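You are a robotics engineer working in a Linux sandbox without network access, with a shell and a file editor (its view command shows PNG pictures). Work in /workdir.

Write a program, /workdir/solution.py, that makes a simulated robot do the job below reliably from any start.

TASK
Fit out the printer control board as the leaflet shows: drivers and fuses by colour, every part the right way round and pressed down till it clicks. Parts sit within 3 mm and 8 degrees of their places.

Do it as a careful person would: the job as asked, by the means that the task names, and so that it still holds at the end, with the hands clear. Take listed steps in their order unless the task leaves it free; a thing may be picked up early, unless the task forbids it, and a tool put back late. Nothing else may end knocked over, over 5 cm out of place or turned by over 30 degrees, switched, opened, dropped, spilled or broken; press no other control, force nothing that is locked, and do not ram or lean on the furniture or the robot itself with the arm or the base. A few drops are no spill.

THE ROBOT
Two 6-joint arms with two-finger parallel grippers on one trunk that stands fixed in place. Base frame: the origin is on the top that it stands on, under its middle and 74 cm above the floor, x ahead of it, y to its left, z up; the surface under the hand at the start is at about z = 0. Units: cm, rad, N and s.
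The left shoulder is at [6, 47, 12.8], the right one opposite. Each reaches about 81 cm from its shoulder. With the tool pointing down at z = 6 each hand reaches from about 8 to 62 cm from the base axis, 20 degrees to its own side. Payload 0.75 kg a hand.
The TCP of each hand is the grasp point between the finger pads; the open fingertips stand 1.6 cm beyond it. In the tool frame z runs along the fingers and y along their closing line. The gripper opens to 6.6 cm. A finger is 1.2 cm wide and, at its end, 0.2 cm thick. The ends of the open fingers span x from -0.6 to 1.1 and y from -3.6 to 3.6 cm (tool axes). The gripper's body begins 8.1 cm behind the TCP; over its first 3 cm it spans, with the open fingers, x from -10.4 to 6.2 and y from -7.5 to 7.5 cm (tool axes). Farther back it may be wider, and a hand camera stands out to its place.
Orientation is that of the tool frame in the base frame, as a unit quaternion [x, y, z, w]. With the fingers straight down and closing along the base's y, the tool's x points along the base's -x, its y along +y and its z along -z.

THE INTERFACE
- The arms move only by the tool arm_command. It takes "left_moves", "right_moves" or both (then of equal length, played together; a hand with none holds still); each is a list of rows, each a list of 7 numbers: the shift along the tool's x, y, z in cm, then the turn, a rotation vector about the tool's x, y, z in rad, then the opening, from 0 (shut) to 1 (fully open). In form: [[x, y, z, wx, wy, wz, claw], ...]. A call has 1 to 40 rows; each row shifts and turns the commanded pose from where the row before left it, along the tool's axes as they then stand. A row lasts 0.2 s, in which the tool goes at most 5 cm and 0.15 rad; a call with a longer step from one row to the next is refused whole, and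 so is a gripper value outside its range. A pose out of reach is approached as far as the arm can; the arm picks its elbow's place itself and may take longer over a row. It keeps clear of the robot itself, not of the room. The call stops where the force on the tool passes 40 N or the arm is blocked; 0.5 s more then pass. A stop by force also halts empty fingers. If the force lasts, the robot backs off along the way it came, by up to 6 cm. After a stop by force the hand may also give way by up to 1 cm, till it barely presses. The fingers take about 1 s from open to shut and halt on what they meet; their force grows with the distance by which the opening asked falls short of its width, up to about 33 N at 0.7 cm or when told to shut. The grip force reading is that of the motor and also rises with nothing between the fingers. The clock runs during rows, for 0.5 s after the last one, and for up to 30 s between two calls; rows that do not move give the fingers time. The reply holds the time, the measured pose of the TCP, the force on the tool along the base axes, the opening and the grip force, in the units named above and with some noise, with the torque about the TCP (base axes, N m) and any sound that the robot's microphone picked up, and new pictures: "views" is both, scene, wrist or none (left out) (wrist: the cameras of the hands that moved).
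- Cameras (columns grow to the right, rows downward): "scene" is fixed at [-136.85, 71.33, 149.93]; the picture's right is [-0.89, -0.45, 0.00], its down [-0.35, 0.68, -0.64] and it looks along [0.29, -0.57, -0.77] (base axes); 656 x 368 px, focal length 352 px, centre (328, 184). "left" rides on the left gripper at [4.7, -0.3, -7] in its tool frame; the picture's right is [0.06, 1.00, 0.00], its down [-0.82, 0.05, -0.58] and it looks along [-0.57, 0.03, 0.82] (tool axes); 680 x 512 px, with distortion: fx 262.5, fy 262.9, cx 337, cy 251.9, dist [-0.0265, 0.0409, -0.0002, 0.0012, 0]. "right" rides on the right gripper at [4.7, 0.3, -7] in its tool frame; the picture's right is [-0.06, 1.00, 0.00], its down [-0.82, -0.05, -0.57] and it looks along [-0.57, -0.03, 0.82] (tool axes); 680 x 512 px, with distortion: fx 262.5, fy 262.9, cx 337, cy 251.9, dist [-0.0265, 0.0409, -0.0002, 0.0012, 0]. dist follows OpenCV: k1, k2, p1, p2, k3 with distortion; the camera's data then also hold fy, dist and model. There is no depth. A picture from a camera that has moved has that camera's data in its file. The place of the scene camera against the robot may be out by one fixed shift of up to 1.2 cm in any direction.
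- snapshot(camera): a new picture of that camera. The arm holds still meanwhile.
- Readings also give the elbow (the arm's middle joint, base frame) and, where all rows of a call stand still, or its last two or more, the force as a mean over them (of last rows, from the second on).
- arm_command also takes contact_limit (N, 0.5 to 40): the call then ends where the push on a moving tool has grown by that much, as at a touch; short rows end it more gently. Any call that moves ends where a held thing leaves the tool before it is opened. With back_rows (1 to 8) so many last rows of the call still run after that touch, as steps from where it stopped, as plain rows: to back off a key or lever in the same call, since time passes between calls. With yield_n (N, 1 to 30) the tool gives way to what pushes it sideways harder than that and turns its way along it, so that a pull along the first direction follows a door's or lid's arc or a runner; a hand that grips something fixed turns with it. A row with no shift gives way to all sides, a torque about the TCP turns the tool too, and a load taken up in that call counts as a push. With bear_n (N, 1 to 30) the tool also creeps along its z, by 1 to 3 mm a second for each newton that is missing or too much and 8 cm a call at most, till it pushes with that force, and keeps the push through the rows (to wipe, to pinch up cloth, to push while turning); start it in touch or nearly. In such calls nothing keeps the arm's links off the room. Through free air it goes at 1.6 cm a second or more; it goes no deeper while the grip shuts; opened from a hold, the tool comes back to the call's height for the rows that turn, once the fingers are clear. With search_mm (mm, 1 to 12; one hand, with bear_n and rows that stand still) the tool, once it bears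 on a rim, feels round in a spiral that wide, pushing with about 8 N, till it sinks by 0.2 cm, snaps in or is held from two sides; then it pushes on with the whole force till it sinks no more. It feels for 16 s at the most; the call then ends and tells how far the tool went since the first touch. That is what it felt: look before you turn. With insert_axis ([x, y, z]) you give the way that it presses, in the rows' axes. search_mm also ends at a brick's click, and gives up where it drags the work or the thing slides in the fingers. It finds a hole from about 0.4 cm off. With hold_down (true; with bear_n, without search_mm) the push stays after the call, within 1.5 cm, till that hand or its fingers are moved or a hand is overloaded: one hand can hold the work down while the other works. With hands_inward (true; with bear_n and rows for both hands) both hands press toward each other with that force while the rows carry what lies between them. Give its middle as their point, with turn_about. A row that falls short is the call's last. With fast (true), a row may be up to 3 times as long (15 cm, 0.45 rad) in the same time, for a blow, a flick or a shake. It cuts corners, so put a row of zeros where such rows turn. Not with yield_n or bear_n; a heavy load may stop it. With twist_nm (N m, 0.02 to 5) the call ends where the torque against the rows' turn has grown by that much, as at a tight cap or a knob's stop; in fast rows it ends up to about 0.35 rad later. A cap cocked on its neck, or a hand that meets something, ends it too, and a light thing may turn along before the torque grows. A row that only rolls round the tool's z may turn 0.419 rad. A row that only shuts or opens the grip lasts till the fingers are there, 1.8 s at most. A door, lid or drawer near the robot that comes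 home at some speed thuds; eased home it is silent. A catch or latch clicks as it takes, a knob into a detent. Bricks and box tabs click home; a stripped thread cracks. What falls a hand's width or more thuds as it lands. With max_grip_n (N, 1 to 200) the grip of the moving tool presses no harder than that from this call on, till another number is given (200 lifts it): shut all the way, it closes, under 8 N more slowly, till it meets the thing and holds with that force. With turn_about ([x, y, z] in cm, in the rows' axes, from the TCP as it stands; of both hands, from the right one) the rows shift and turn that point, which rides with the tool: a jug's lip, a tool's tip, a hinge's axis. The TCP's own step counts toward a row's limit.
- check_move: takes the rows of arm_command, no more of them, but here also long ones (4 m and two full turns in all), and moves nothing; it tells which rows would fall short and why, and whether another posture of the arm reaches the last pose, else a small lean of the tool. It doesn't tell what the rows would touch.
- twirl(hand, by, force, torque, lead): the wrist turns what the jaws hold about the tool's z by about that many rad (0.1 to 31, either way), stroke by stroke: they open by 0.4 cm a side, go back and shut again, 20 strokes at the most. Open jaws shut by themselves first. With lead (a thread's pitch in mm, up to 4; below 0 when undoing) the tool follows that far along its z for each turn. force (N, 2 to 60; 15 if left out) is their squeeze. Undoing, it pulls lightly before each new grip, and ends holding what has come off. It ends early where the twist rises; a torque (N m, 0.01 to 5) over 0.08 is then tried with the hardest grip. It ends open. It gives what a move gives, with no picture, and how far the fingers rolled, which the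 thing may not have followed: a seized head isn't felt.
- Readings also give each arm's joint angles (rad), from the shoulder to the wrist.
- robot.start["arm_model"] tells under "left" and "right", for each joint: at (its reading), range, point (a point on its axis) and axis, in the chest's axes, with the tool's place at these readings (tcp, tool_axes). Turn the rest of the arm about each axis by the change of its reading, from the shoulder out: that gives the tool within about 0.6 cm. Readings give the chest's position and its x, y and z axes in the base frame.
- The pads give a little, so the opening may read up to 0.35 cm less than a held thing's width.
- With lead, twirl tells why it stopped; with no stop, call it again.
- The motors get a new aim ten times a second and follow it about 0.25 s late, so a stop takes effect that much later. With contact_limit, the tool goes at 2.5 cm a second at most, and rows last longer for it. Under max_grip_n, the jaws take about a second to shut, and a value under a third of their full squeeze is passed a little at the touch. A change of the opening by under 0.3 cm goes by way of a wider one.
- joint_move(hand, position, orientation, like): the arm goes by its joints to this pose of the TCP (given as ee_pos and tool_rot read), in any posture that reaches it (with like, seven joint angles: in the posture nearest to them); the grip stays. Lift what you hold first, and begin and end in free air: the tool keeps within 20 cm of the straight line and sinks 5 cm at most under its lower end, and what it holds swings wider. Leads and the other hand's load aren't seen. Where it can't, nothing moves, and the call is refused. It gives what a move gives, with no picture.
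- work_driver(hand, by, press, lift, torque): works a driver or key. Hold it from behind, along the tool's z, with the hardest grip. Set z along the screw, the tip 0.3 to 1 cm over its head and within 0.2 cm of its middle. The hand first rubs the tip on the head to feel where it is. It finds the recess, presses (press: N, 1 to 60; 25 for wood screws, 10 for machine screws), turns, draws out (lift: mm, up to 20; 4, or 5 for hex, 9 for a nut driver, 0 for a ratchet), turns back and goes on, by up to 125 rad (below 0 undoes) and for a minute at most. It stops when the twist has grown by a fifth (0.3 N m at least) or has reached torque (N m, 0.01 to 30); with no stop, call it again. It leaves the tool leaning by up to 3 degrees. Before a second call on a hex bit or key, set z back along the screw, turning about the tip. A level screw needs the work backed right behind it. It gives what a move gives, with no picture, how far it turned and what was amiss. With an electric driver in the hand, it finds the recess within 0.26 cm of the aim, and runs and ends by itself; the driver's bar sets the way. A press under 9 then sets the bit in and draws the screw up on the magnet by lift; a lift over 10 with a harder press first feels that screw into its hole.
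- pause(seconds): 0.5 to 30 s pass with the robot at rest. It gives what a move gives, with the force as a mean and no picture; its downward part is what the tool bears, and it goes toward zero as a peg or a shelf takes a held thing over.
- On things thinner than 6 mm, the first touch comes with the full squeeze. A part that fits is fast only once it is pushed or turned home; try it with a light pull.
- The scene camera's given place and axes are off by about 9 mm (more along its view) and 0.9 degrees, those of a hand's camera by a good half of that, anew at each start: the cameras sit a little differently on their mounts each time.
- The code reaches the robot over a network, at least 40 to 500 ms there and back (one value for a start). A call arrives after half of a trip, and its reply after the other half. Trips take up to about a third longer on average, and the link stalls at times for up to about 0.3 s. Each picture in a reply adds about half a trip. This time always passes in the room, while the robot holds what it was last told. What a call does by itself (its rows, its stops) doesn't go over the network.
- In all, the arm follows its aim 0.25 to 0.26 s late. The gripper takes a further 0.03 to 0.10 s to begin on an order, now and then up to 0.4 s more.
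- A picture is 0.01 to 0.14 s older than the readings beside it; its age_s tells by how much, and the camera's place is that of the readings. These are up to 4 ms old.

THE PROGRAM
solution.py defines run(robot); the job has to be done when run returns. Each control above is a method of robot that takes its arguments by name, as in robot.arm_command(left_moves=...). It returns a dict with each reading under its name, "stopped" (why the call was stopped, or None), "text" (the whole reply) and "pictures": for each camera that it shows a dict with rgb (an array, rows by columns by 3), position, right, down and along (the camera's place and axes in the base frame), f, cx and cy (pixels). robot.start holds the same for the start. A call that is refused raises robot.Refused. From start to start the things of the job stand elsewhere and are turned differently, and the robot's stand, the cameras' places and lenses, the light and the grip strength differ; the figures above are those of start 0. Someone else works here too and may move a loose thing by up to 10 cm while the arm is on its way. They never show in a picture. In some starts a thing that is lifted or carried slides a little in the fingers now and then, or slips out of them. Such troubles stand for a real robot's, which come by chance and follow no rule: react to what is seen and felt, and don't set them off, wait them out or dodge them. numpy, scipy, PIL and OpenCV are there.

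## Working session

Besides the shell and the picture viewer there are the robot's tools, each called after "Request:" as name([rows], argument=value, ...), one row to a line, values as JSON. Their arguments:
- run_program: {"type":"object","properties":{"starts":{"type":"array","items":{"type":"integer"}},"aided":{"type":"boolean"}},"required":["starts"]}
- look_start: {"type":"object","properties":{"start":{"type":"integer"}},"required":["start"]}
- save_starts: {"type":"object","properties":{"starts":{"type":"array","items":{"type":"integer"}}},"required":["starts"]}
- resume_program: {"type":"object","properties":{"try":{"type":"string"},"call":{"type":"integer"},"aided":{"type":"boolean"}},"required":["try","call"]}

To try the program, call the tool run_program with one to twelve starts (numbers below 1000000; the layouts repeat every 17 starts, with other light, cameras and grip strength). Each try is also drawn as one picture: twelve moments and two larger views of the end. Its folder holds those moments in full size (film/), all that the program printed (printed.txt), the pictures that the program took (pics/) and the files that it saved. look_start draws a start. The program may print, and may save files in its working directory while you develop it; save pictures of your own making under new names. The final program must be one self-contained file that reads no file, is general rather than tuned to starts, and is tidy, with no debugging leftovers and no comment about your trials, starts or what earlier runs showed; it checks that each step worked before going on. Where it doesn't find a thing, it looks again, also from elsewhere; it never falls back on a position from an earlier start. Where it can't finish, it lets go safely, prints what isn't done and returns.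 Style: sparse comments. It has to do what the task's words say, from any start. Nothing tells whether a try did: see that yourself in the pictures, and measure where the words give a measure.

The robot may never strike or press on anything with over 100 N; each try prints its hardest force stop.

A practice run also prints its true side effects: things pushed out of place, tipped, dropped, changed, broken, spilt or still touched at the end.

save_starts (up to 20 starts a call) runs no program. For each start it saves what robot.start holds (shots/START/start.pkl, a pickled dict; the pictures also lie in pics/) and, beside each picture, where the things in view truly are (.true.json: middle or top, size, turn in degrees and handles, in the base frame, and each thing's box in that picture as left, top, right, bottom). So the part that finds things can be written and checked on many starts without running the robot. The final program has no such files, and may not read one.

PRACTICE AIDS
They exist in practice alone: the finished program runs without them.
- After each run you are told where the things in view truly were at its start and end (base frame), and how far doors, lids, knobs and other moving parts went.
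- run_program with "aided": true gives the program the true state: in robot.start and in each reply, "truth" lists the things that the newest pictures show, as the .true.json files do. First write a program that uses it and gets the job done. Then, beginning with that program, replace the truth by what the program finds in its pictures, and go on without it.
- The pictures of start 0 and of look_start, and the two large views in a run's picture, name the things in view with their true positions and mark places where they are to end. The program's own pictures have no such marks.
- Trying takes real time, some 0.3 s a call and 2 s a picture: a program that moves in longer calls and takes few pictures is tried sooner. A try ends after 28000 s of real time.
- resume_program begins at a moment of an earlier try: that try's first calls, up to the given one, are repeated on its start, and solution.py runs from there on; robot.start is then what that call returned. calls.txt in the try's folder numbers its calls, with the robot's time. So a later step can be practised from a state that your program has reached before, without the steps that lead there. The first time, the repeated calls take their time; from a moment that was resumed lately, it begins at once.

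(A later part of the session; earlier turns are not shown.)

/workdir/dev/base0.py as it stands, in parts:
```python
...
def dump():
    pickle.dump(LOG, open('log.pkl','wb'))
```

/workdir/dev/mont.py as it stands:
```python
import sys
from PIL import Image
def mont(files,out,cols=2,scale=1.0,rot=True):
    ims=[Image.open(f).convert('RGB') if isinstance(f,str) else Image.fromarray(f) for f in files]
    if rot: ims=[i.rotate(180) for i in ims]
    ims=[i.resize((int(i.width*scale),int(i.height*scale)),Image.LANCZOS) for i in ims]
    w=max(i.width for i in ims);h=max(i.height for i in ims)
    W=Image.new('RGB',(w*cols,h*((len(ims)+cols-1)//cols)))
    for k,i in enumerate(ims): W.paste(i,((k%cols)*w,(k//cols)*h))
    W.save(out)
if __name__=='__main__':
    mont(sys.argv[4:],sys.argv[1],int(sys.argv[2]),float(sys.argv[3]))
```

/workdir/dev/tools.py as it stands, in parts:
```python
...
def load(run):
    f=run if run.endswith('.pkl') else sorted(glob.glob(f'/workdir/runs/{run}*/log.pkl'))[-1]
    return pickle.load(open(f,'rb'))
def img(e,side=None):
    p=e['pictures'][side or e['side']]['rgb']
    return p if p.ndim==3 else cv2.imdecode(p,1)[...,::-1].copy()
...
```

View /workdir/tmp/a.png

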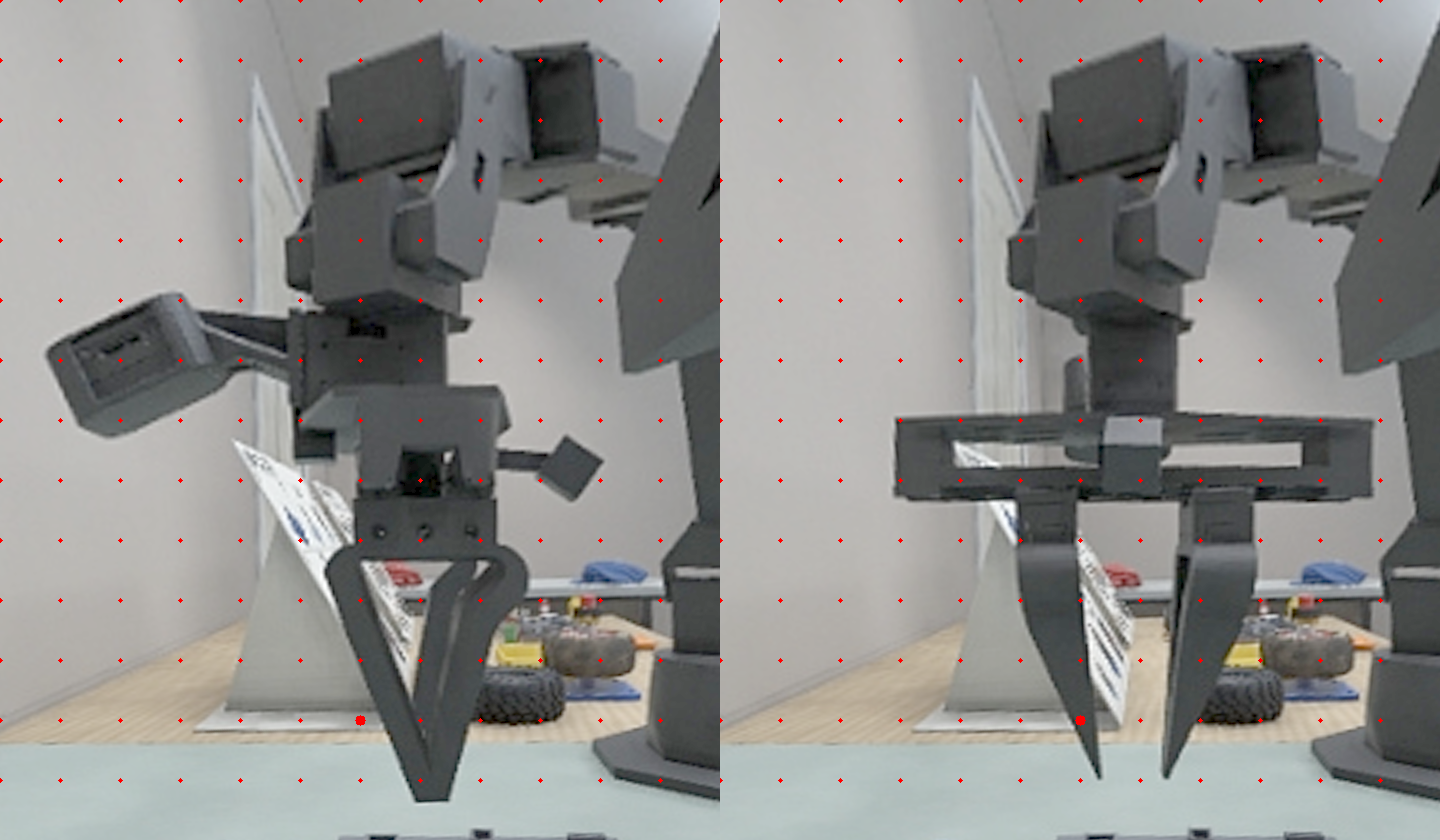

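```bash
mkdir -p /workdir/src && cd /workdir/src && cat > a_geom.py <<'EOF'
"""Fits out the printer control board: finds each part, turns it upright, plugs it in and checks it."""
import itertools

import cv2
import numpy as np
from scipy.optimize import least_squares
from scipy.spatial.transform import Rotation

# ---------------------------------------------------------------- geometry (cm, rad)

X, Y, Z = np.eye(3)
DEG = np.pi / 180
CORNERS = np.array(list(itertools.product((0, 1), repeat=3)), float)
norm = np.linalg.norm


def rot(vector):
    return cv2.Rodrigues(np.array(vector, float))[0]


def rotvec(R):
    return Rotation.from_matrix(R[..., :3, :3]).as_rotvec()


def frame(p=(0, 0, 0), R=np.eye(3)):
    T = np.eye(4)
    T[:3, :3], T[:3, 3] = R, p
    return T


def inv(T):
    return np.linalg.inv(T)


def carry(T, points):
    return points @ T[:3, :3].T + T[:3, 3]


def nudge(T, step):
    """Shifts a frame and turns it about its own origin, along its parent's axes."""
    return frame(T[:3, 3] + step[:3], rot(step[3:]) @ T[:3, :3])


def gap(A, B):
    """The nudge that takes frame B to frame A."""
    return np.r_[A[:3, 3] - B[:3, 3], rotvec(A[:3, :3] @ B[:3, :3].T)]


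def heading(T):
    return np.arctan2(T[1, 0], T[0, 0])


def on_table(x, y, yaw):
    return frame((x, y, 0), rot(yaw * Z))


# ---------------------------------------------------------------- shapes

def ring(x, y, w, d, z):
    return np.array([[x + a * w / 2, y + b * d / 2, z] for a, b in ((-1, -1), (1, -1), (1, 1), (-1, 1))])


def band(lower, upper, paint):
    return [(np.array([lower[i - 1], lower[i], upper[i], upper[i - 1]]), paint) for i in range(4)]


def block(x, y, w, d, z0, z1, paint):
    lower, upper = ring(x, y, w, d, z0), ring(x, y, w, d, z1)
    return band(lower, upper, paint) + [(upper, paint), (lower[::-1], paint)]


def top_mark(x, y, w, d, z, paint):
    return [(ring(x, y, w, d, z), paint)]


def front_mark(x, z, w, h, y, paint):
    return [(ring(x, z, w, h, y)[:, [0, 2, 1]], paint)]


def socket(x, y, w, d, z0, z1, paint, wall=0.17):
    floor, throat = (ring(x, y, w - 2 * wall, d - 2 * wall, z) for z in (z0, z1 - wall))
    rim = ring(x, y, w, d, z1)
    return ([(floor, "hole")] + band(throat, floor, paint + " inside") + band(rim, throat, paint + " rim")
            + band(ring(x, y, w, d, z0), rim, paint))


class Shape:
    """Solids made of painted quads; a paint's first word names its colour."""

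    def __init__(self, solids):
        self.solids = solids
        faces = [face for solid in solids for face in solid]
        self.quads = np.array([quad for quad, _ in faces])
        normals = np.cross(self.quads[:, 2] - self.quads[:, 0], self.quads[:, 3] - self.quads[:, 1])
        self.normals = normals / norm(normals, axis=1, keepdims=True)
        self.offsets = (self.normals * self.quads[:, 0]).sum(1)
        keys = [(paint, *np.rint(2 * n)) for (_, paint), n in zip(faces, self.normals)]
        groups = list(dict.fromkeys(keys))
        self.group = np.array([0] + [groups.index(key) + 1 for key in keys], np.uint8)
        self.colours = [key[0].split()[0] for key in groups]
        points = [np.vstack([quad for quad, _ in solid]) for solid in solids]
        self.boxes = np.array([[p.min(0), p.max(0)] for p in points])
        self.lo, self.hi = self.boxes[:, 0].min(0), self.boxes[:, 1].max(0)
        self.size, self.middle = self.hi - self.lo, (self.lo + self.hi) / 2
        self.corners = self.lo + CORNERS * self.size
        self.vertices = np.unique(np.vstack(points).round(3), axis=0)
        self.first = np.cumsum([0] + [len(solid) for solid in solids])
        self.tree = self.split(np.arange(len(solids)))

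    def split(self, members):
        for axis in (2, 0, 1):
            lo, hi = self.boxes[members, :, axis].T
            for level in np.unique(hi)[:-1]:
                under = hi <= level
                if (lo[~under] >= level - 1e-6).all():
                    return axis, level, self.split(members[under]), self.split(members[~under])
        return [face for m in members for face in range(self.first[m], self.first[m + 1])]

    def back_to_front(self, eye, node):
        if isinstance(node, list):
            return node
        axis, level, under, over = node
        far, near = (under, over) if eye[axis] > level else (over, under)
        return self.back_to_front(eye, far) + self.back_to_front(eye, near)

    def draw(self, view, T, window, fine):
        """Face numbers (0 for none) in a window of the picture, with `fine` samples per pixel."""
        x0, y0, x1, y1 = window
        eye = -T[:3, 3] @ T[:3, :3]
        facing = self.normals @ eye > self.offsets
        quads = np.rint(16 * ((view.project(carry(T, self.quads)) - (x0, y0) + 0.5) * fine - 0.5)).astype(np.int32)
        faces = np.zeros(((y1 - y0) * fine, (x1 - x0) * fine), np.uint8)
        for face in self.back_to_front(eye, self.tree):
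            if facing[face]:
                cv2.fillConvexPoly(faces, quads[face], face + 1, cv2.LINE_8, 4)
        return faces
EOF
cat > c_fit.py <<'EOF'
from a_geom import *

# ---------------------------------------------------------------- matching shapes to pictures

FINE = 4


def smooth(image, sigma):
    return cv2.GaussianBlur(image, (0, 0), sigma, borderType=cv2.BORDER_REPLICATE)


def grow(mask, pixels):
    return cv2.dilate(mask, cv2.getStructuringElement(cv2.MORPH_ELLIPSE, (2 * pixels + 1,) * 2))


class View:
    """A hand camera's picture without its distortion."""

    def __init__(self, picture, blur=1.0):
        self.focal, self.centre = np.array([picture["f"], picture["fy"]]), np.array([picture["cx"], picture["cy"]])
        K = np.array([[picture["f"], 0, picture["cx"]], [0, picture["fy"], picture["cy"]], [0, 0, 1]])
        raw = np.asarray(picture["rgb"], np.float32)
        self.height, self.width = raw.shape[:2]
        u, v = cv2.initUndistortRectifyMap(K, np.array(picture["dist"], float), None, K, raw.shape[1::-1], cv2.CV_32F)
        self.rgb = np.maximum(cv2.remap(raw, u, v, cv2.INTER_CUBIC, borderMode=cv2.BORDER_REPLICATE), 0)
        self.inside = ((u > 1) & (v > 1) & (u < self.width - 2) & (v < self.height - 2)).astype(np.uint8)
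        self.clear = self.inside
        self.blur = blur

    def project(self, points):
        return points[..., :2] / np.maximum(points[..., 2:], 0.5) * self.focal + self.centre

    def rays(self, pixels):
        xy = (np.asarray(pixels, float) - self.centre) / self.focal
        return np.concatenate([xy, np.ones_like(xy[..., :1])], -1)

    def window(self, points, margin):
        if points[:, 2].min() < 2:
            return None
        pixels = self.project(points)
        x0, y0 = np.maximum(pixels.min(0) - margin, 0).astype(int)
        x1, y1 = np.minimum(pixels.max(0) + margin + 1, (self.width, self.height)).astype(int)
        return (x0, y0, x1, y1) if min(x1 - x0, y1 - y0) > margin + 3 else None

    def blank(self, mask, points, margin=0):
        hull = cv2.convexHull(np.rint(self.project(points)).astype(np.int32))
        cv2.fillConvexPoly(mask, hull, 0)
        if margin:
            cv2.polylines(mask, [hull], True, 0, 2 * margin)


class Match:
    """A shape drawn at a pose in the camera's frame, in the colours that suit the picture best."""

    def __init__(self, view, shape, T, clear, soften=0.0, foreign=None, window=None):
        self.T, self.seen = T, 0.0
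        blur = np.hypot(view.blur, soften)
        self.window = window or view.window(carry(T, shape.corners), int(4 + 3 * blur))
        if self.window is None:
            return
        x0, y0, x1, y1 = self.window
        h, w, count = y1 - y0, x1 - x0, len(shape.colours) + 1
        usable = clear[y0:y1, x0:x1].astype(np.float32)
        if not usable.any():
            return
        faces = shape.draw(view, T, self.window, FINE)
        cells = shape.group[faces].reshape(h, FINE, w, FINE) + count * np.arange(h * w).reshape(h, 1, w, 1)
        cover = np.bincount(cells.ravel(), minlength=h * w * count).astype(np.float32).reshape(h, w, count)
        cover = smooth(cover / FINE ** 2, blur)
        outside = cover[..., 0]
        self.area = ((1 - outside) * usable).sum()
        if self.area < 12:
            return
        self.seen = self.area / (1 - outside).sum()
        image = view.rgb[y0:y1, x0:x1]
        if soften:
            image = smooth(image, soften)
        trust = np.clip(20 * outside - 19, 0, 1) * (usable + 0.01)
        if foreign is not None:
            trust = trust * (foreign[y0:y1, x0:x1] ** 4 + 1e-4)
        known = np.dstack([image * trust[..., None], trust])
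        known = smooth(known, 1.2 * blur + 0.4) + 0.003 * smooth(known, 3 * blur + 2)
        behind = known[..., :3] / (known[..., 3:] + 1e-9)
        self.pixels = near = np.nonzero((outside < 0.995) & (usable > 0))
        A, wanted = cover[near][:, 1:], image[near] - outside[near][:, None] * behind[near]
        mean = A.T @ image[near] / (A.sum(0)[:, None] + 1e-6)
        weight = np.ones(len(A), np.float32)
        for _ in range(2):
            weighted = A.T * weight
            self.paints = np.linalg.solve(weighted @ A + 0.3 * np.eye(count - 1), weighted @ wanted + 0.3 * mean)
            self.paints = np.clip(self.paints, 0, 280).astype(np.float32)
            self.residual = wanted - A @ self.paints
            squares = (self.residual ** 2).sum(1)
            self.noise = np.median(squares) + 30
            weight = 1 / (1 + squares / (6 * self.noise))
        self.view, self.shape, self.faces, self.cover = view, shape, faces[FINE // 2::FINE, FINE // 2::FINE], cover
        self.behind, self.weight, self.usable, self.blur = behind, weight, usable, blur

    def equations(self):
        """Normal equations for a nudge of the pose."""
        x0, y0, x1, y1 = self.window
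        near, view, T = self.pixels, self.view, self.T
        layers = np.dstack([self.cover[..., 1:] @ self.paints, self.cover[..., 0]])
        kernel = np.array([[1, -8, 0, 8, -1]], np.float32) / 12
        slopes = [cv2.filter2D(layers, -1, k, borderType=cv2.BORDER_REPLICATE)[near] for k in (kernel, kernel.T)]
        gx, gy = (s[:, :3] + s[:, 3:] * self.behind[near] for s in slopes)
        normals = self.shape.normals @ T[:3, :3].T
        planes = np.vstack([np.zeros(3), normals / (self.shape.offsets + normals @ T[:3, 3] - 1e-9)[:, None]])
        rays = view.rays(np.dstack(np.meshgrid(np.arange(x0, x1), np.arange(y0, y1))))
        depths = carry(T, self.shape.corners)[:, 2]
        nearness = (planes[self.faces] * rays).sum(2).astype(np.float32)
        close = grow(nearness, 2)
        nearness = np.where(close > 0, close, cv2.dilate(close, np.ones((9, 9), np.uint8)))
        nearness = np.clip(nearness[near], 1 / depths.max(), 1 / depths.min())[:, None]
        rays = rays[near]
        gx, gy = gx * view.focal[0] * nearness, gy * view.focal[1] * nearness
        gz = -gx * rays[:, :1] - gy * rays[:, 1:2]
        ax, ay, az = (rays / nearness - T[:3, 3]).T[..., None]
        J = np.stack([gx, gy, gz, ay * gz - az * gy, az * gx - ax * gz, ax * gy - ay * gx]).reshape(6, -1)
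        weighted = J * np.repeat(self.weight, 3) / (self.noise * 12 * self.blur)
        return weighted @ J.T, weighted @ self.residual.ravel()
EOF
cd /workdir/dev && cat > calib.py <<'EOF'
import sys; sys.path.insert(0,'/workdir/src')
from tools import *
from c_fit import *
cv2.setNumThreads(1)
def mkview(e,side=None,blur=1.0):
    side=side or e['side']
    return View(dict(e['pictures'][side],rgb=img(e,side)),blur)
def resid(view,shape,T,window,clear=None):
    m=Match(view,shape,T,view.clear if clear is None else clear,window=window,foreign=getattr(view,'fg',None))
    x0,y0,x1,y1=window; r=np.zeros((y1-y0,x1-x0,3),np.float32); w=np.zeros(r.shape[:2],np.float32)
    if m.seen:
        r[m.pixels]=m.residual; w[m.pixels]=m.weight/m.noise
    return m,r,w
def pred(m,paints,behind): return m.cover[...,1:]@paints+m.cover[...,:1]*behind
def fit_geom(build,p,obs,iters=4,h=0.025,sig=0.3,pose_sig=None):
    """obs: list of [view,T(,clear)]; with pose_sig the poses are marginalised and updated"""
    p=np.array(p,float); p0=p.copy(); n=len(p)
    for it in range(iters):
        sh=build(p); var=[(build(p+h*d),build(p-h*d)) for d in np.eye(n)]
        H=np.eye(n)/sig**2; g=(p0-p)/sig**2; back=[]
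        for o in obs:
            v,T=o[:2]; cl=o[2] if len(o)>2 else v.clear
            win=v.window(carry(T,sh.corners),8)
            if win is None: continue
            m,r,w=resid(v,sh,T,win,cl)
            if m.seen<.6: continue
            J=[]
            for a,b in var:
                ma,mb=Match(v,a,T,cl,window=win),Match(v,b,T,cl,window=win)
                J.append((pred(ma,m.paints,m.behind)-pred(mb,m.paints,m.behind)).ravel()/(2*h) if ma.seen and mb.seen else np.zeros(r.size))
            if pose_sig is not None:
                for d in np.diag([h,h,3*h,h,h,h]):
                    ma,mb=Match(v,sh,nudge(T,d),cl,window=win),Match(v,sh,nudge(T,-d),cl,window=win)
                    J.append((pred(ma,m.paints,m.behind)-pred(mb,m.paints,m.behind)).ravel()/(2*d.sum()))
            J=np.array(J); W=J*np.repeat(w.ravel(),3)/12
            Hh,gg=W@J.T,W@r.ravel()
            if pose_sig is not None:
                C=np.linalg.inv(Hh[n:,n:]+np.diag(1/np.array(pose_sig)**2)); B=Hh[:n,n:]
                back.append((o,C,B,gg[n:])); Hh,gg=Hh[:n,:n]-B@C@B.T,gg[:n]-B@C@gg[n:]
            H+=Hh; g+=gg
        d=np.clip(np.linalg.solve(H,g)*1.2,-.06,.06); p+=d
        for o,C,B,gg in back: o[1]=nudge(o[1],C@(gg-B.T@d))
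    return p,np.sqrt(np.diag(np.linalg.inv(H)))
def show(m,size=200):
    x0,y0,x1,y1=m.window
    a=m.view.rgb[y0:y1,x0:x1]; b=pred(m,m.paints,m.behind)
    s=size/max(a.shape[:2]); out=np.zeros((2*size,size,3),np.uint8)
    for k,i in enumerate((a,b)):
        i=cv2.resize(np.clip(i*1.4,0,255).astype(np.uint8)[::-1,::-1],None,fx=s,fy=s,interpolation=cv2.INTER_CUBIC)[:size,:size]
        out[k*size:k*size+i.shape[0],:i.shape[1]]=i
    return out
EOF
cat > cal_board.py <<'EOF'
from calib import *
import time
V,Ts=pickle.load(open('/workdir/data/ba0.pkl','rb'))
B=on_table(28-(411/60-8),-7-(818/60-12),(-90+.9)*DEG)
views=[]
for e,T in zip(V,Ts):
    v=mkview(e,blur=.8)
    dark=((v.rgb.max(2)<52)&(np.ptp(smooth(v.rgb,1.5),axis=2)<9)).astype(np.uint8)
    dark=cv2.morphologyEx(dark,cv2.MORPH_OPEN,np.ones((5,5),np.uint8))
    n,lab=cv2.connectedComponents(dark); f=np.isin(lab,np.unique(lab[330:]))&(lab>0)
    v.clear=v.inside*(1-grow(f.astype(np.uint8),5)); views.append([v,inv(T)@B])
P=1.4
def px(a,b): return [(a-818-.0157*(b-411))/60,(-(b-411)-.0157*(a-818))/60]
items={}
for c,(a,b) in dict(purple=(358,208),red=(559,204),yellow=(760,201),pink=(958,198)).items():
    items[c]=(lambda p,c=c:Shape([socket(p[0]-p[6],p[1],p[2],p[3],P,p[4],'white',p[5]),socket(p[0]+p[6],p[1],p[2],p[3],P,p[4],c,p[5])]),px(a,b)+[.55,2.35,2.0,.16,.635])
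for n,c,(a,b),w,d,h in [('radio','yellow',(1246,188),1.4,.8,2.0),('stick','metal',(358,425),1.6,.9,2.3),('card','metal',(1238,400),2.8,.65,2.5),('power','green',(386,655),3.1,1.15,2.2),('bed','green',(650,650),1.6,1.15,2.2),
   ('f1','brown',(856,638),.55,1.9,2.05),('f2','red',(1005,636),.55,1.9,2.05),('f3','blue',(1156,635),.55,1.9,2.05),('relay','orange',(1320,620),1.4,1.8,2.2)]:
    items[n]=(lambda p,c=c:Shape([socket(p[0],p[1],p[2],p[3],P,p[4],c,p[5])]),px(a,b)+[w,d,h,.16])
items['mcu']=(lambda p:Shape([block(p[0],p[1],p[2],p[2],P,p[3],'black')]),px(757,432)+[1.6,1.52])
for n,ab in dict(c1=(553,467),c2=(1028,460)).items():
    items[n]=(lambda p:Shape([block(p[0]+s,p[1],p[2],p[3],P,p[4],'black') for s in(-.5,.5)]),px(*ab)+[.6,.65,1.6])
par={k:np.array(v[1]) for k,v in items.items()}
for rnd in range(3):
    for k in items:
        par[k],sd=fit_geom(items[k][0],par[k],views,iters=3)
        if rnd==2: print(k,par[k],sd.max().round(3))
    shapes={k:items[k][0](par[k]) for k in items}
    if rnd>0:
      for o in views:
        t=time.time();T0=o[1];T=T0
        for it in range(3):
            H=np.eye(6)*1e-2;g=np.zeros(6)
            for s in shapes.values():
                m=Match(o[0],s,T,o[0].clear)
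                if m.seen>.3: a,b=m.equations(); H+=a;g+=b
            T=nudge(T,np.linalg.solve(H,g))
        if rnd==2: print(gap(T,T0)*[1,1,1,57,57,57],np.sqrt(np.diag(np.linalg.inv(H)))*[1,1,1,57,57,57],round(time.time()-t,2))
pickle.dump(par,open('/workdir/data/boardpar.pkl','wb'))
ims=[]
for k,i in [('purple',4),('yellow',12),('radio',12),('stick',4),('card',12),('power',3),('f2',10),('relay',12),('card',8)]:
    m=Match(views[i][0],shapes[k],views[i][1],views[i][0].clear)
    if m.seen: ims.append(show(m))
mont(ims,'/workdir/tmp/a.png',9,1,rot=False)
EOF
export OPENBLAS_NUM_THREADS=1; time python3 cal_board.py
```

```text
purple [-7.58   3.409  0.481  2.28   2.013  0.126  0.642] 0.003
red [-4.258  3.405  0.472  2.282  2.021  0.133  0.638] 0.003
yellow [-0.934  3.412  0.481  2.294  2.013  0.116  0.641] 0.003
pink [2.384 3.395 0.485 2.263 2.02  0.127 0.641] 0.002
radio [7.225 3.614 1.447 0.868 2.004 0.186] 0.004
stick [-7.672 -0.168  1.644  0.865  2.397  0.115] 0.004
card [7.004 0.04  2.875 0.581 2.598 0.148] 0.005
power [-7.266 -4.038  3.267  1.163  2.213  0.178] 0.003
bed [-2.856 -4.037  1.785  1.171  2.223  0.185] 0.003
f1 [ 0.57  -3.849  0.618  1.956  2.077  0.174] 0.003
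f2 [ 3.09  -3.845  0.616  1.972  2.075  0.162] 0.003
f3 [ 5.596 -3.843  0.615  1.942  2.084  0.168] 0.004
relay [ 8.425 -3.65   1.323  1.814  2.129  0.191] 0.002
mcu [-1.041 -0.325  1.62   1.449] 0.003
c1 [-4.433 -0.883  0.623  0.699  1.59 ] 0.004
c2 [ 3.418 -0.88   0.631  0.683  1.593] 0.004
[ 0.074 -0.034 -0.101  1.448 -0.054  0.32 ] [0.026 0.014 0.043 0.245 0.259 0.091] 0.03
[ 0.028  0.013 -0.018  0.106  0.477  0.328] [0.004 0.004 0.006 0.041 0.038 0.026] 0.04
[ 0.003  0.003  0.008 -0.223  0.297  0.064] [0.001 0.001 0.002 0.022 0.018 0.012] 0.07
[ 0.017  0.036  0.098 -0.312 -0.029 -0.08 ] [0.002 0.002 0.005 0.028 0.027 0.016] 0.05
[ 0.01  -0.027  0.034  0.156  0.05  -0.007] [0.002 0.001 0.002 0.017 0.024 0.016] 0.06
[-0.007 -0.012 -0.018  0.022 -0.22  -0.172] [0.001 0.001 0.001 0.023 0.014 0.009] 0.08
[ 0.019 -0.011  0.003  0.39   0.23   0.209] [0.002 0.004 0.006 0.065 0.041 0.022] 0.04
[ 0.004 -0.008 -0.002  0.307  0.28   0.193] [0.001 0.001 0.002 0.03  0.017 0.011] 0.07
[-0.01   0.021  0.009 -0.181 -0.18  -0.066] [0.002 0.002 0.002 0.026 0.024 0.014] 0.06
[-0.003 -0.001 -0.008  0.366 -0.082  0.081] [0.001 0.001 0.003 0.025 0.034 0.02 ] 0.05
[ 0.002 -0.008 -0.017  0.093  0.15   0.065] [0.001 0.001 0.001 0.018 0.01  0.006] 0.09
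[-0.019 -0.004  0.024 -0.267 -0.125 -0.044] [0.001 0.001 0.002 0.016 0.016 0.016] 0.07
[-0.005 -0.003 -0.009  0.14   0.089  0.094] [0.001 0.001 0.002 0.019 0.027 0.01 ] 0.07
real	0m24.761s
user	0m24.502s
sys	0m0.110s
```

View /workdir/tmp/a.png

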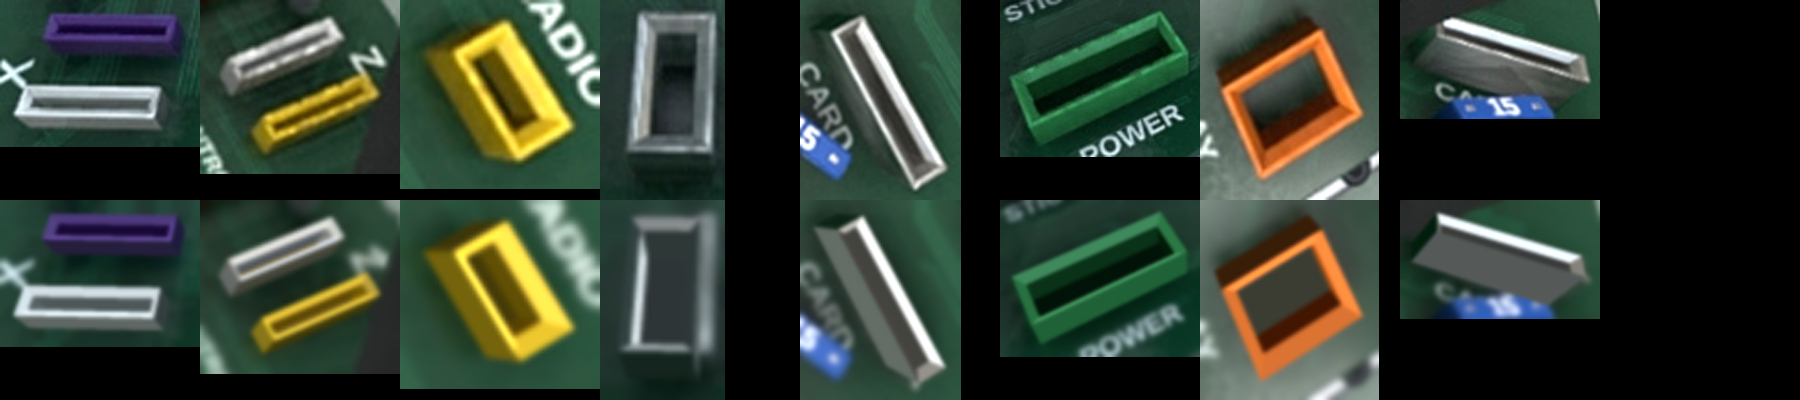

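```bash
cd /workdir/dev && python3 - <<'EOF'
from calib import *
def table(im):
    a=smooth(im.astype(np.float32),2)[:200:3,::3].reshape(-1,3); a=a[a[:,1]>70]
    c=np.log(a[:,[0,2]]/a[:,1:2]); m=np.array([-.15,-.06])
    for s in (.1,.06,.04,.02,.02,.02):
        w=np.exp(-((c-m)**2).sum(1)/2/s**2); m=(w@c)/w.sum()
    return np.r_[m,(w@a[:,1])/w.sum()]
for f in sorted(glob.glob('/workdir/data/00[56]*.pkl')):
    L=load(f); o=f[-14:-4]
    for side in('left','right'):
        t=np.array([table(img(e)) for e in L if e['tag']=='survey' and e['side']==side])
        o+=f'  {np.median(t,0).round(2)} sd {t[:,:2].std(0).round(3)} [{t[:,2].min():.0f},{t[:,2].max():.0f}]'
    print(o)
ims=[]
for s in (6,7,9,10,11,12,13,15,16):
    L=load(f'/workdir/data/006_start{s}.pkl')
    ims+=[img(L[9])[:250,150:530],img(L[22])[:250,150:530]]
mont(ims,'/workdir/tmp/a.png',5,1)
EOF
```

```text
005_start0  [ -0.18  -0.   139.39] sd [0.006 0.003] [137,143]  [ -0.11  -0.06 138.54] sd [0.001 0.003] [132,150]
005_start1  [ -0.17   0.01 185.35] sd [0.004 0.003] [172,209]  [ -0.16  -0.01 173.34] sd [0.001 0.002] [164,184]
005_start2  [ -0.19   0.01 208.44] sd [0.001 0.002] [190,226]  [ -0.15   0.   178.8 ] sd [0.001 0.   ] [175,184]
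005_start3  [ -0.1   -0.1  150.78] sd [0.001 0.004] [139,153]  [ -0.09  -0.11 149.95] sd [0.001 0.003] [145,180]
005_start4  [ -0.17   0.04 163.1 ] sd [0.002 0.001] [149,187]  [ -0.13   0.02 189.16] sd [0.003 0.001] [183,198]
005_start5  [ -0.12  -0.03 197.19] sd [0.002 0.001] [183,205]  [ -0.12  -0.05 186.79] sd [0.001 0.002] [184,207]
06_start10  [ -0.08  -0.07 151.51] sd [0.004 0.005] [137,165]  [ -0.09  -0.07 143.15] sd [0.002 0.005] [138,150]
06_start11  [ -0.17  -0.07 151.8 ] sd [0.004 0.005] [150,170]  [ -0.14  -0.06 145.03] sd [0.003 0.004] [133,164]
06_start12  [ -0.15  -0.04 151.33] sd [0.002 0.002] [141,153]  [ -0.08  -0.08 146.81] sd [0.004 0.005] [139,157]
06_start13  [ -0.08  -0.06 138.88] sd [0.003 0.003] [124,151]  [ -0.1   -0.09 136.7 ] sd [0.003 0.008] [124,164]
06_start14  [ -0.16  -0.04 185.94] sd [0.001 0.001] [175,203]  [ -0.13  -0.03 171.09] sd [0.004 0.003] [155,181]
06_start15  [ -0.11  -0.04 141.67] sd [0.002 0.002] [135,160]  [nan nan nan] sd [nan nan] [nan,nan]
06_start16  [ -0.11  -0.1  142.6 ] sd [0.002 0.005] [128,152]  [ -0.09  -0.11 143.23] sd [0.003 0.008] [132,151]
06_start17  [ -0.13  -0.06 158.34] sd [0.002 0.003] [144,164]  [ -0.14  -0.06 152.7 ] sd [0.005 0.006] [132,160]
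006_start6  [ -0.13  -0.03 148.5 ] sd [0.004 0.004] [143,160]  [ -0.11  -0.04 140.77] sd [0.001 0.004] [124,161]
006_start7  [ -0.13  -0.05 133.05] sd [0.001 0.004] [125,140]  [ -0.1   -0.05 144.8 ] sd [0.005 0.005] [139,154]
006_start8  [ -0.13  -0.01 156.67] sd [0.002 0.002] [143,167]  [ -0.13  -0.04 150.71] sd [0.005 0.005] [143,162]
006_start9  [ -0.21  -0.   136.76] sd [0.003 0.002] [123,147]  [ -0.11  -0.07 143.23] sd [0.006 0.006] [129,154]<stdin>:6: RuntimeWarning: invalid value encountered in divide
<stdin>:7: RuntimeWarning: invalid value encountered in scalar divide
```

View /workdir/tmp/a.png

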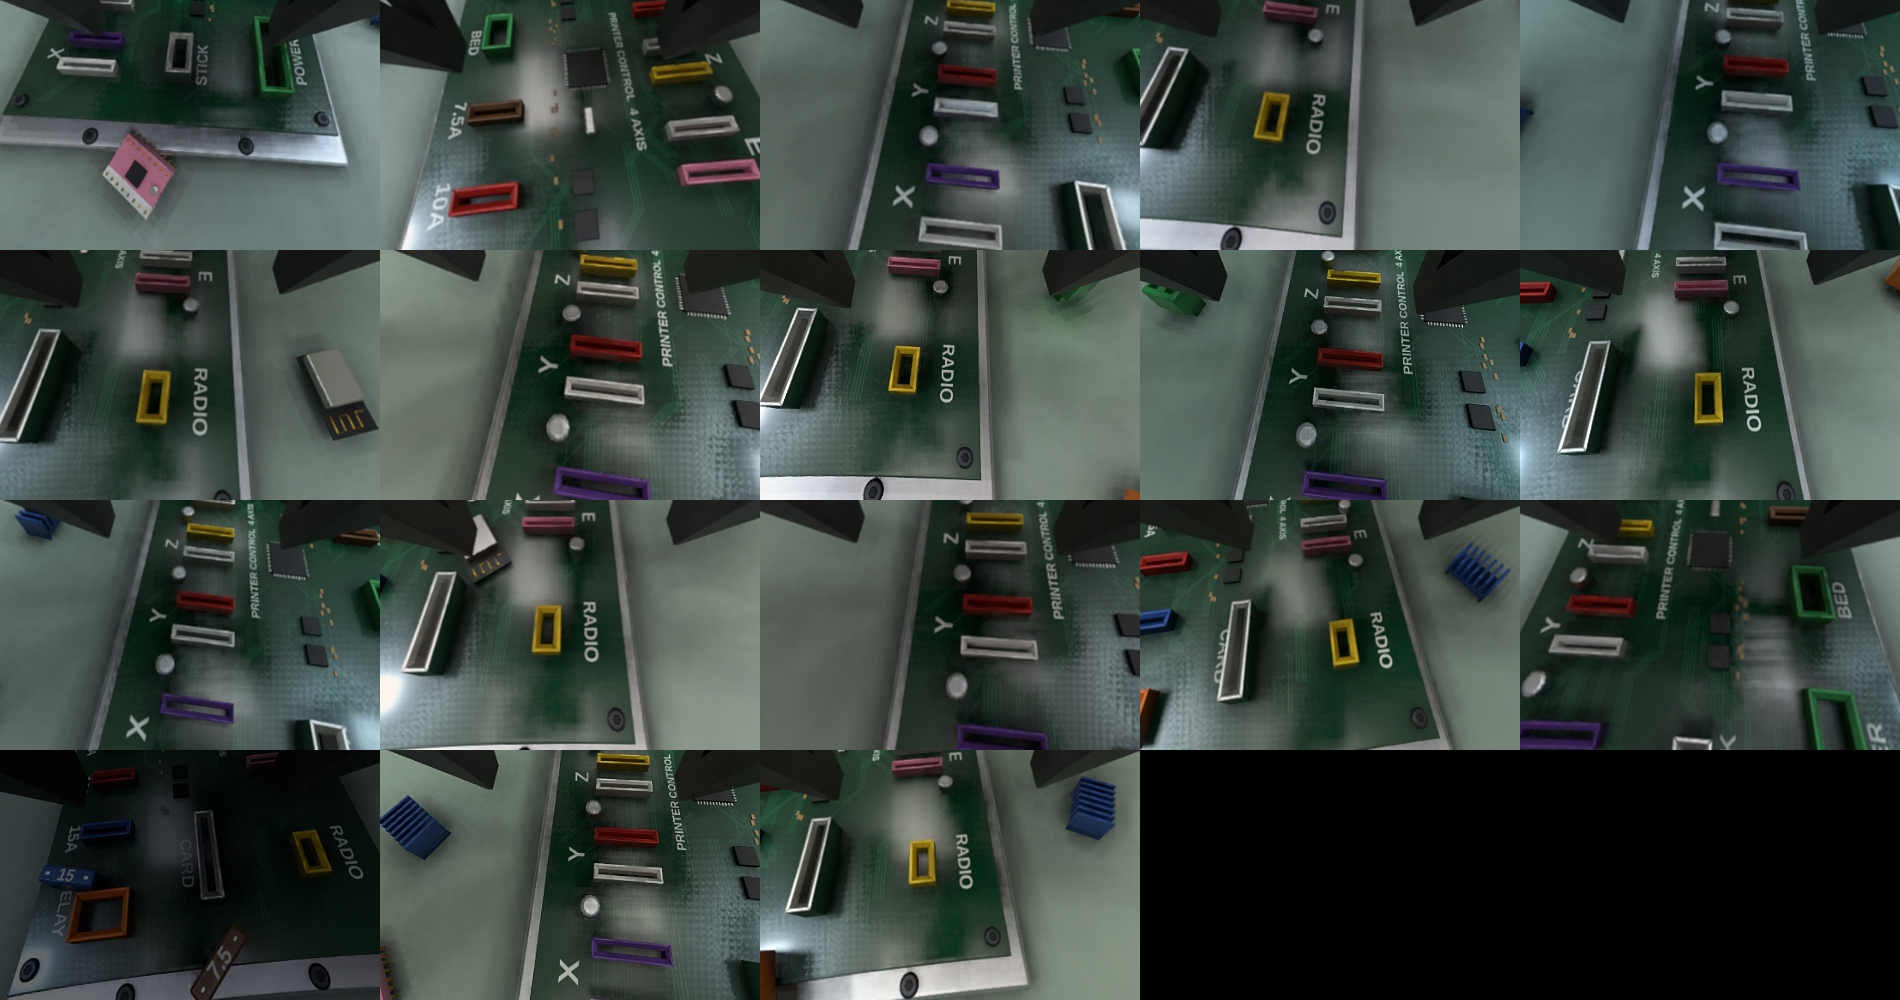

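```bash
cd /workdir/dev && python3 - <<'EOF'
from calib import *
L=load('/workdir/data/006_start15.pkl')
print([(e['side'][0],int(img(e).mean())) for e in L if e['tag']])
mont([img(L[i]) for i in (10,12,13,15,16,17,20,21)],'/workdir/tmp/a.png',4,.6)
for f in sorted(glob.glob('/workdir/data/00[4567]*.pkl')):
    b=np.array([img(e).mean() for e in load(f) if e['tag']]); print(f[-11:-4],b.min().round(),b.max().round(),end='; ')
EOF
```

```text
[('l', 98), ('l', 97), ('l', 96), ('l', 82), ('l', 100), ('l', 91), ('l', 104), ('l', 78), ('l', 70), ('l', 79), ('r', 33), ('r', 37), ('r', 33), ('r', 36), ('r', 33), ('r', 31), ('r', 32), ('r', 33), ('r', 30), ('r', 30), ('r', 29), ('r', 24), ('r', 26), ('r', 31)]
_start0 69.0 109.0; _start0 66.0 104.0; _start1 81.0 139.0; _start2 89.0 148.0; _start3 63.0 111.0; _start4 85.0 131.0; _start5 93.0 137.0; start10 60.0 110.0; start11 71.0 103.0; start12 70.0 102.0; start13 65.0 112.0; start14 85.0 133.0; start15 25.0 104.0; start16 63.0 106.0; start17 73.0 109.0; _start6 64.0 101.0; _start7 67.0 109.0; _start8 76.0 106.0; _start9 63.0 100.0; _start8 68.0 105.0; 
```

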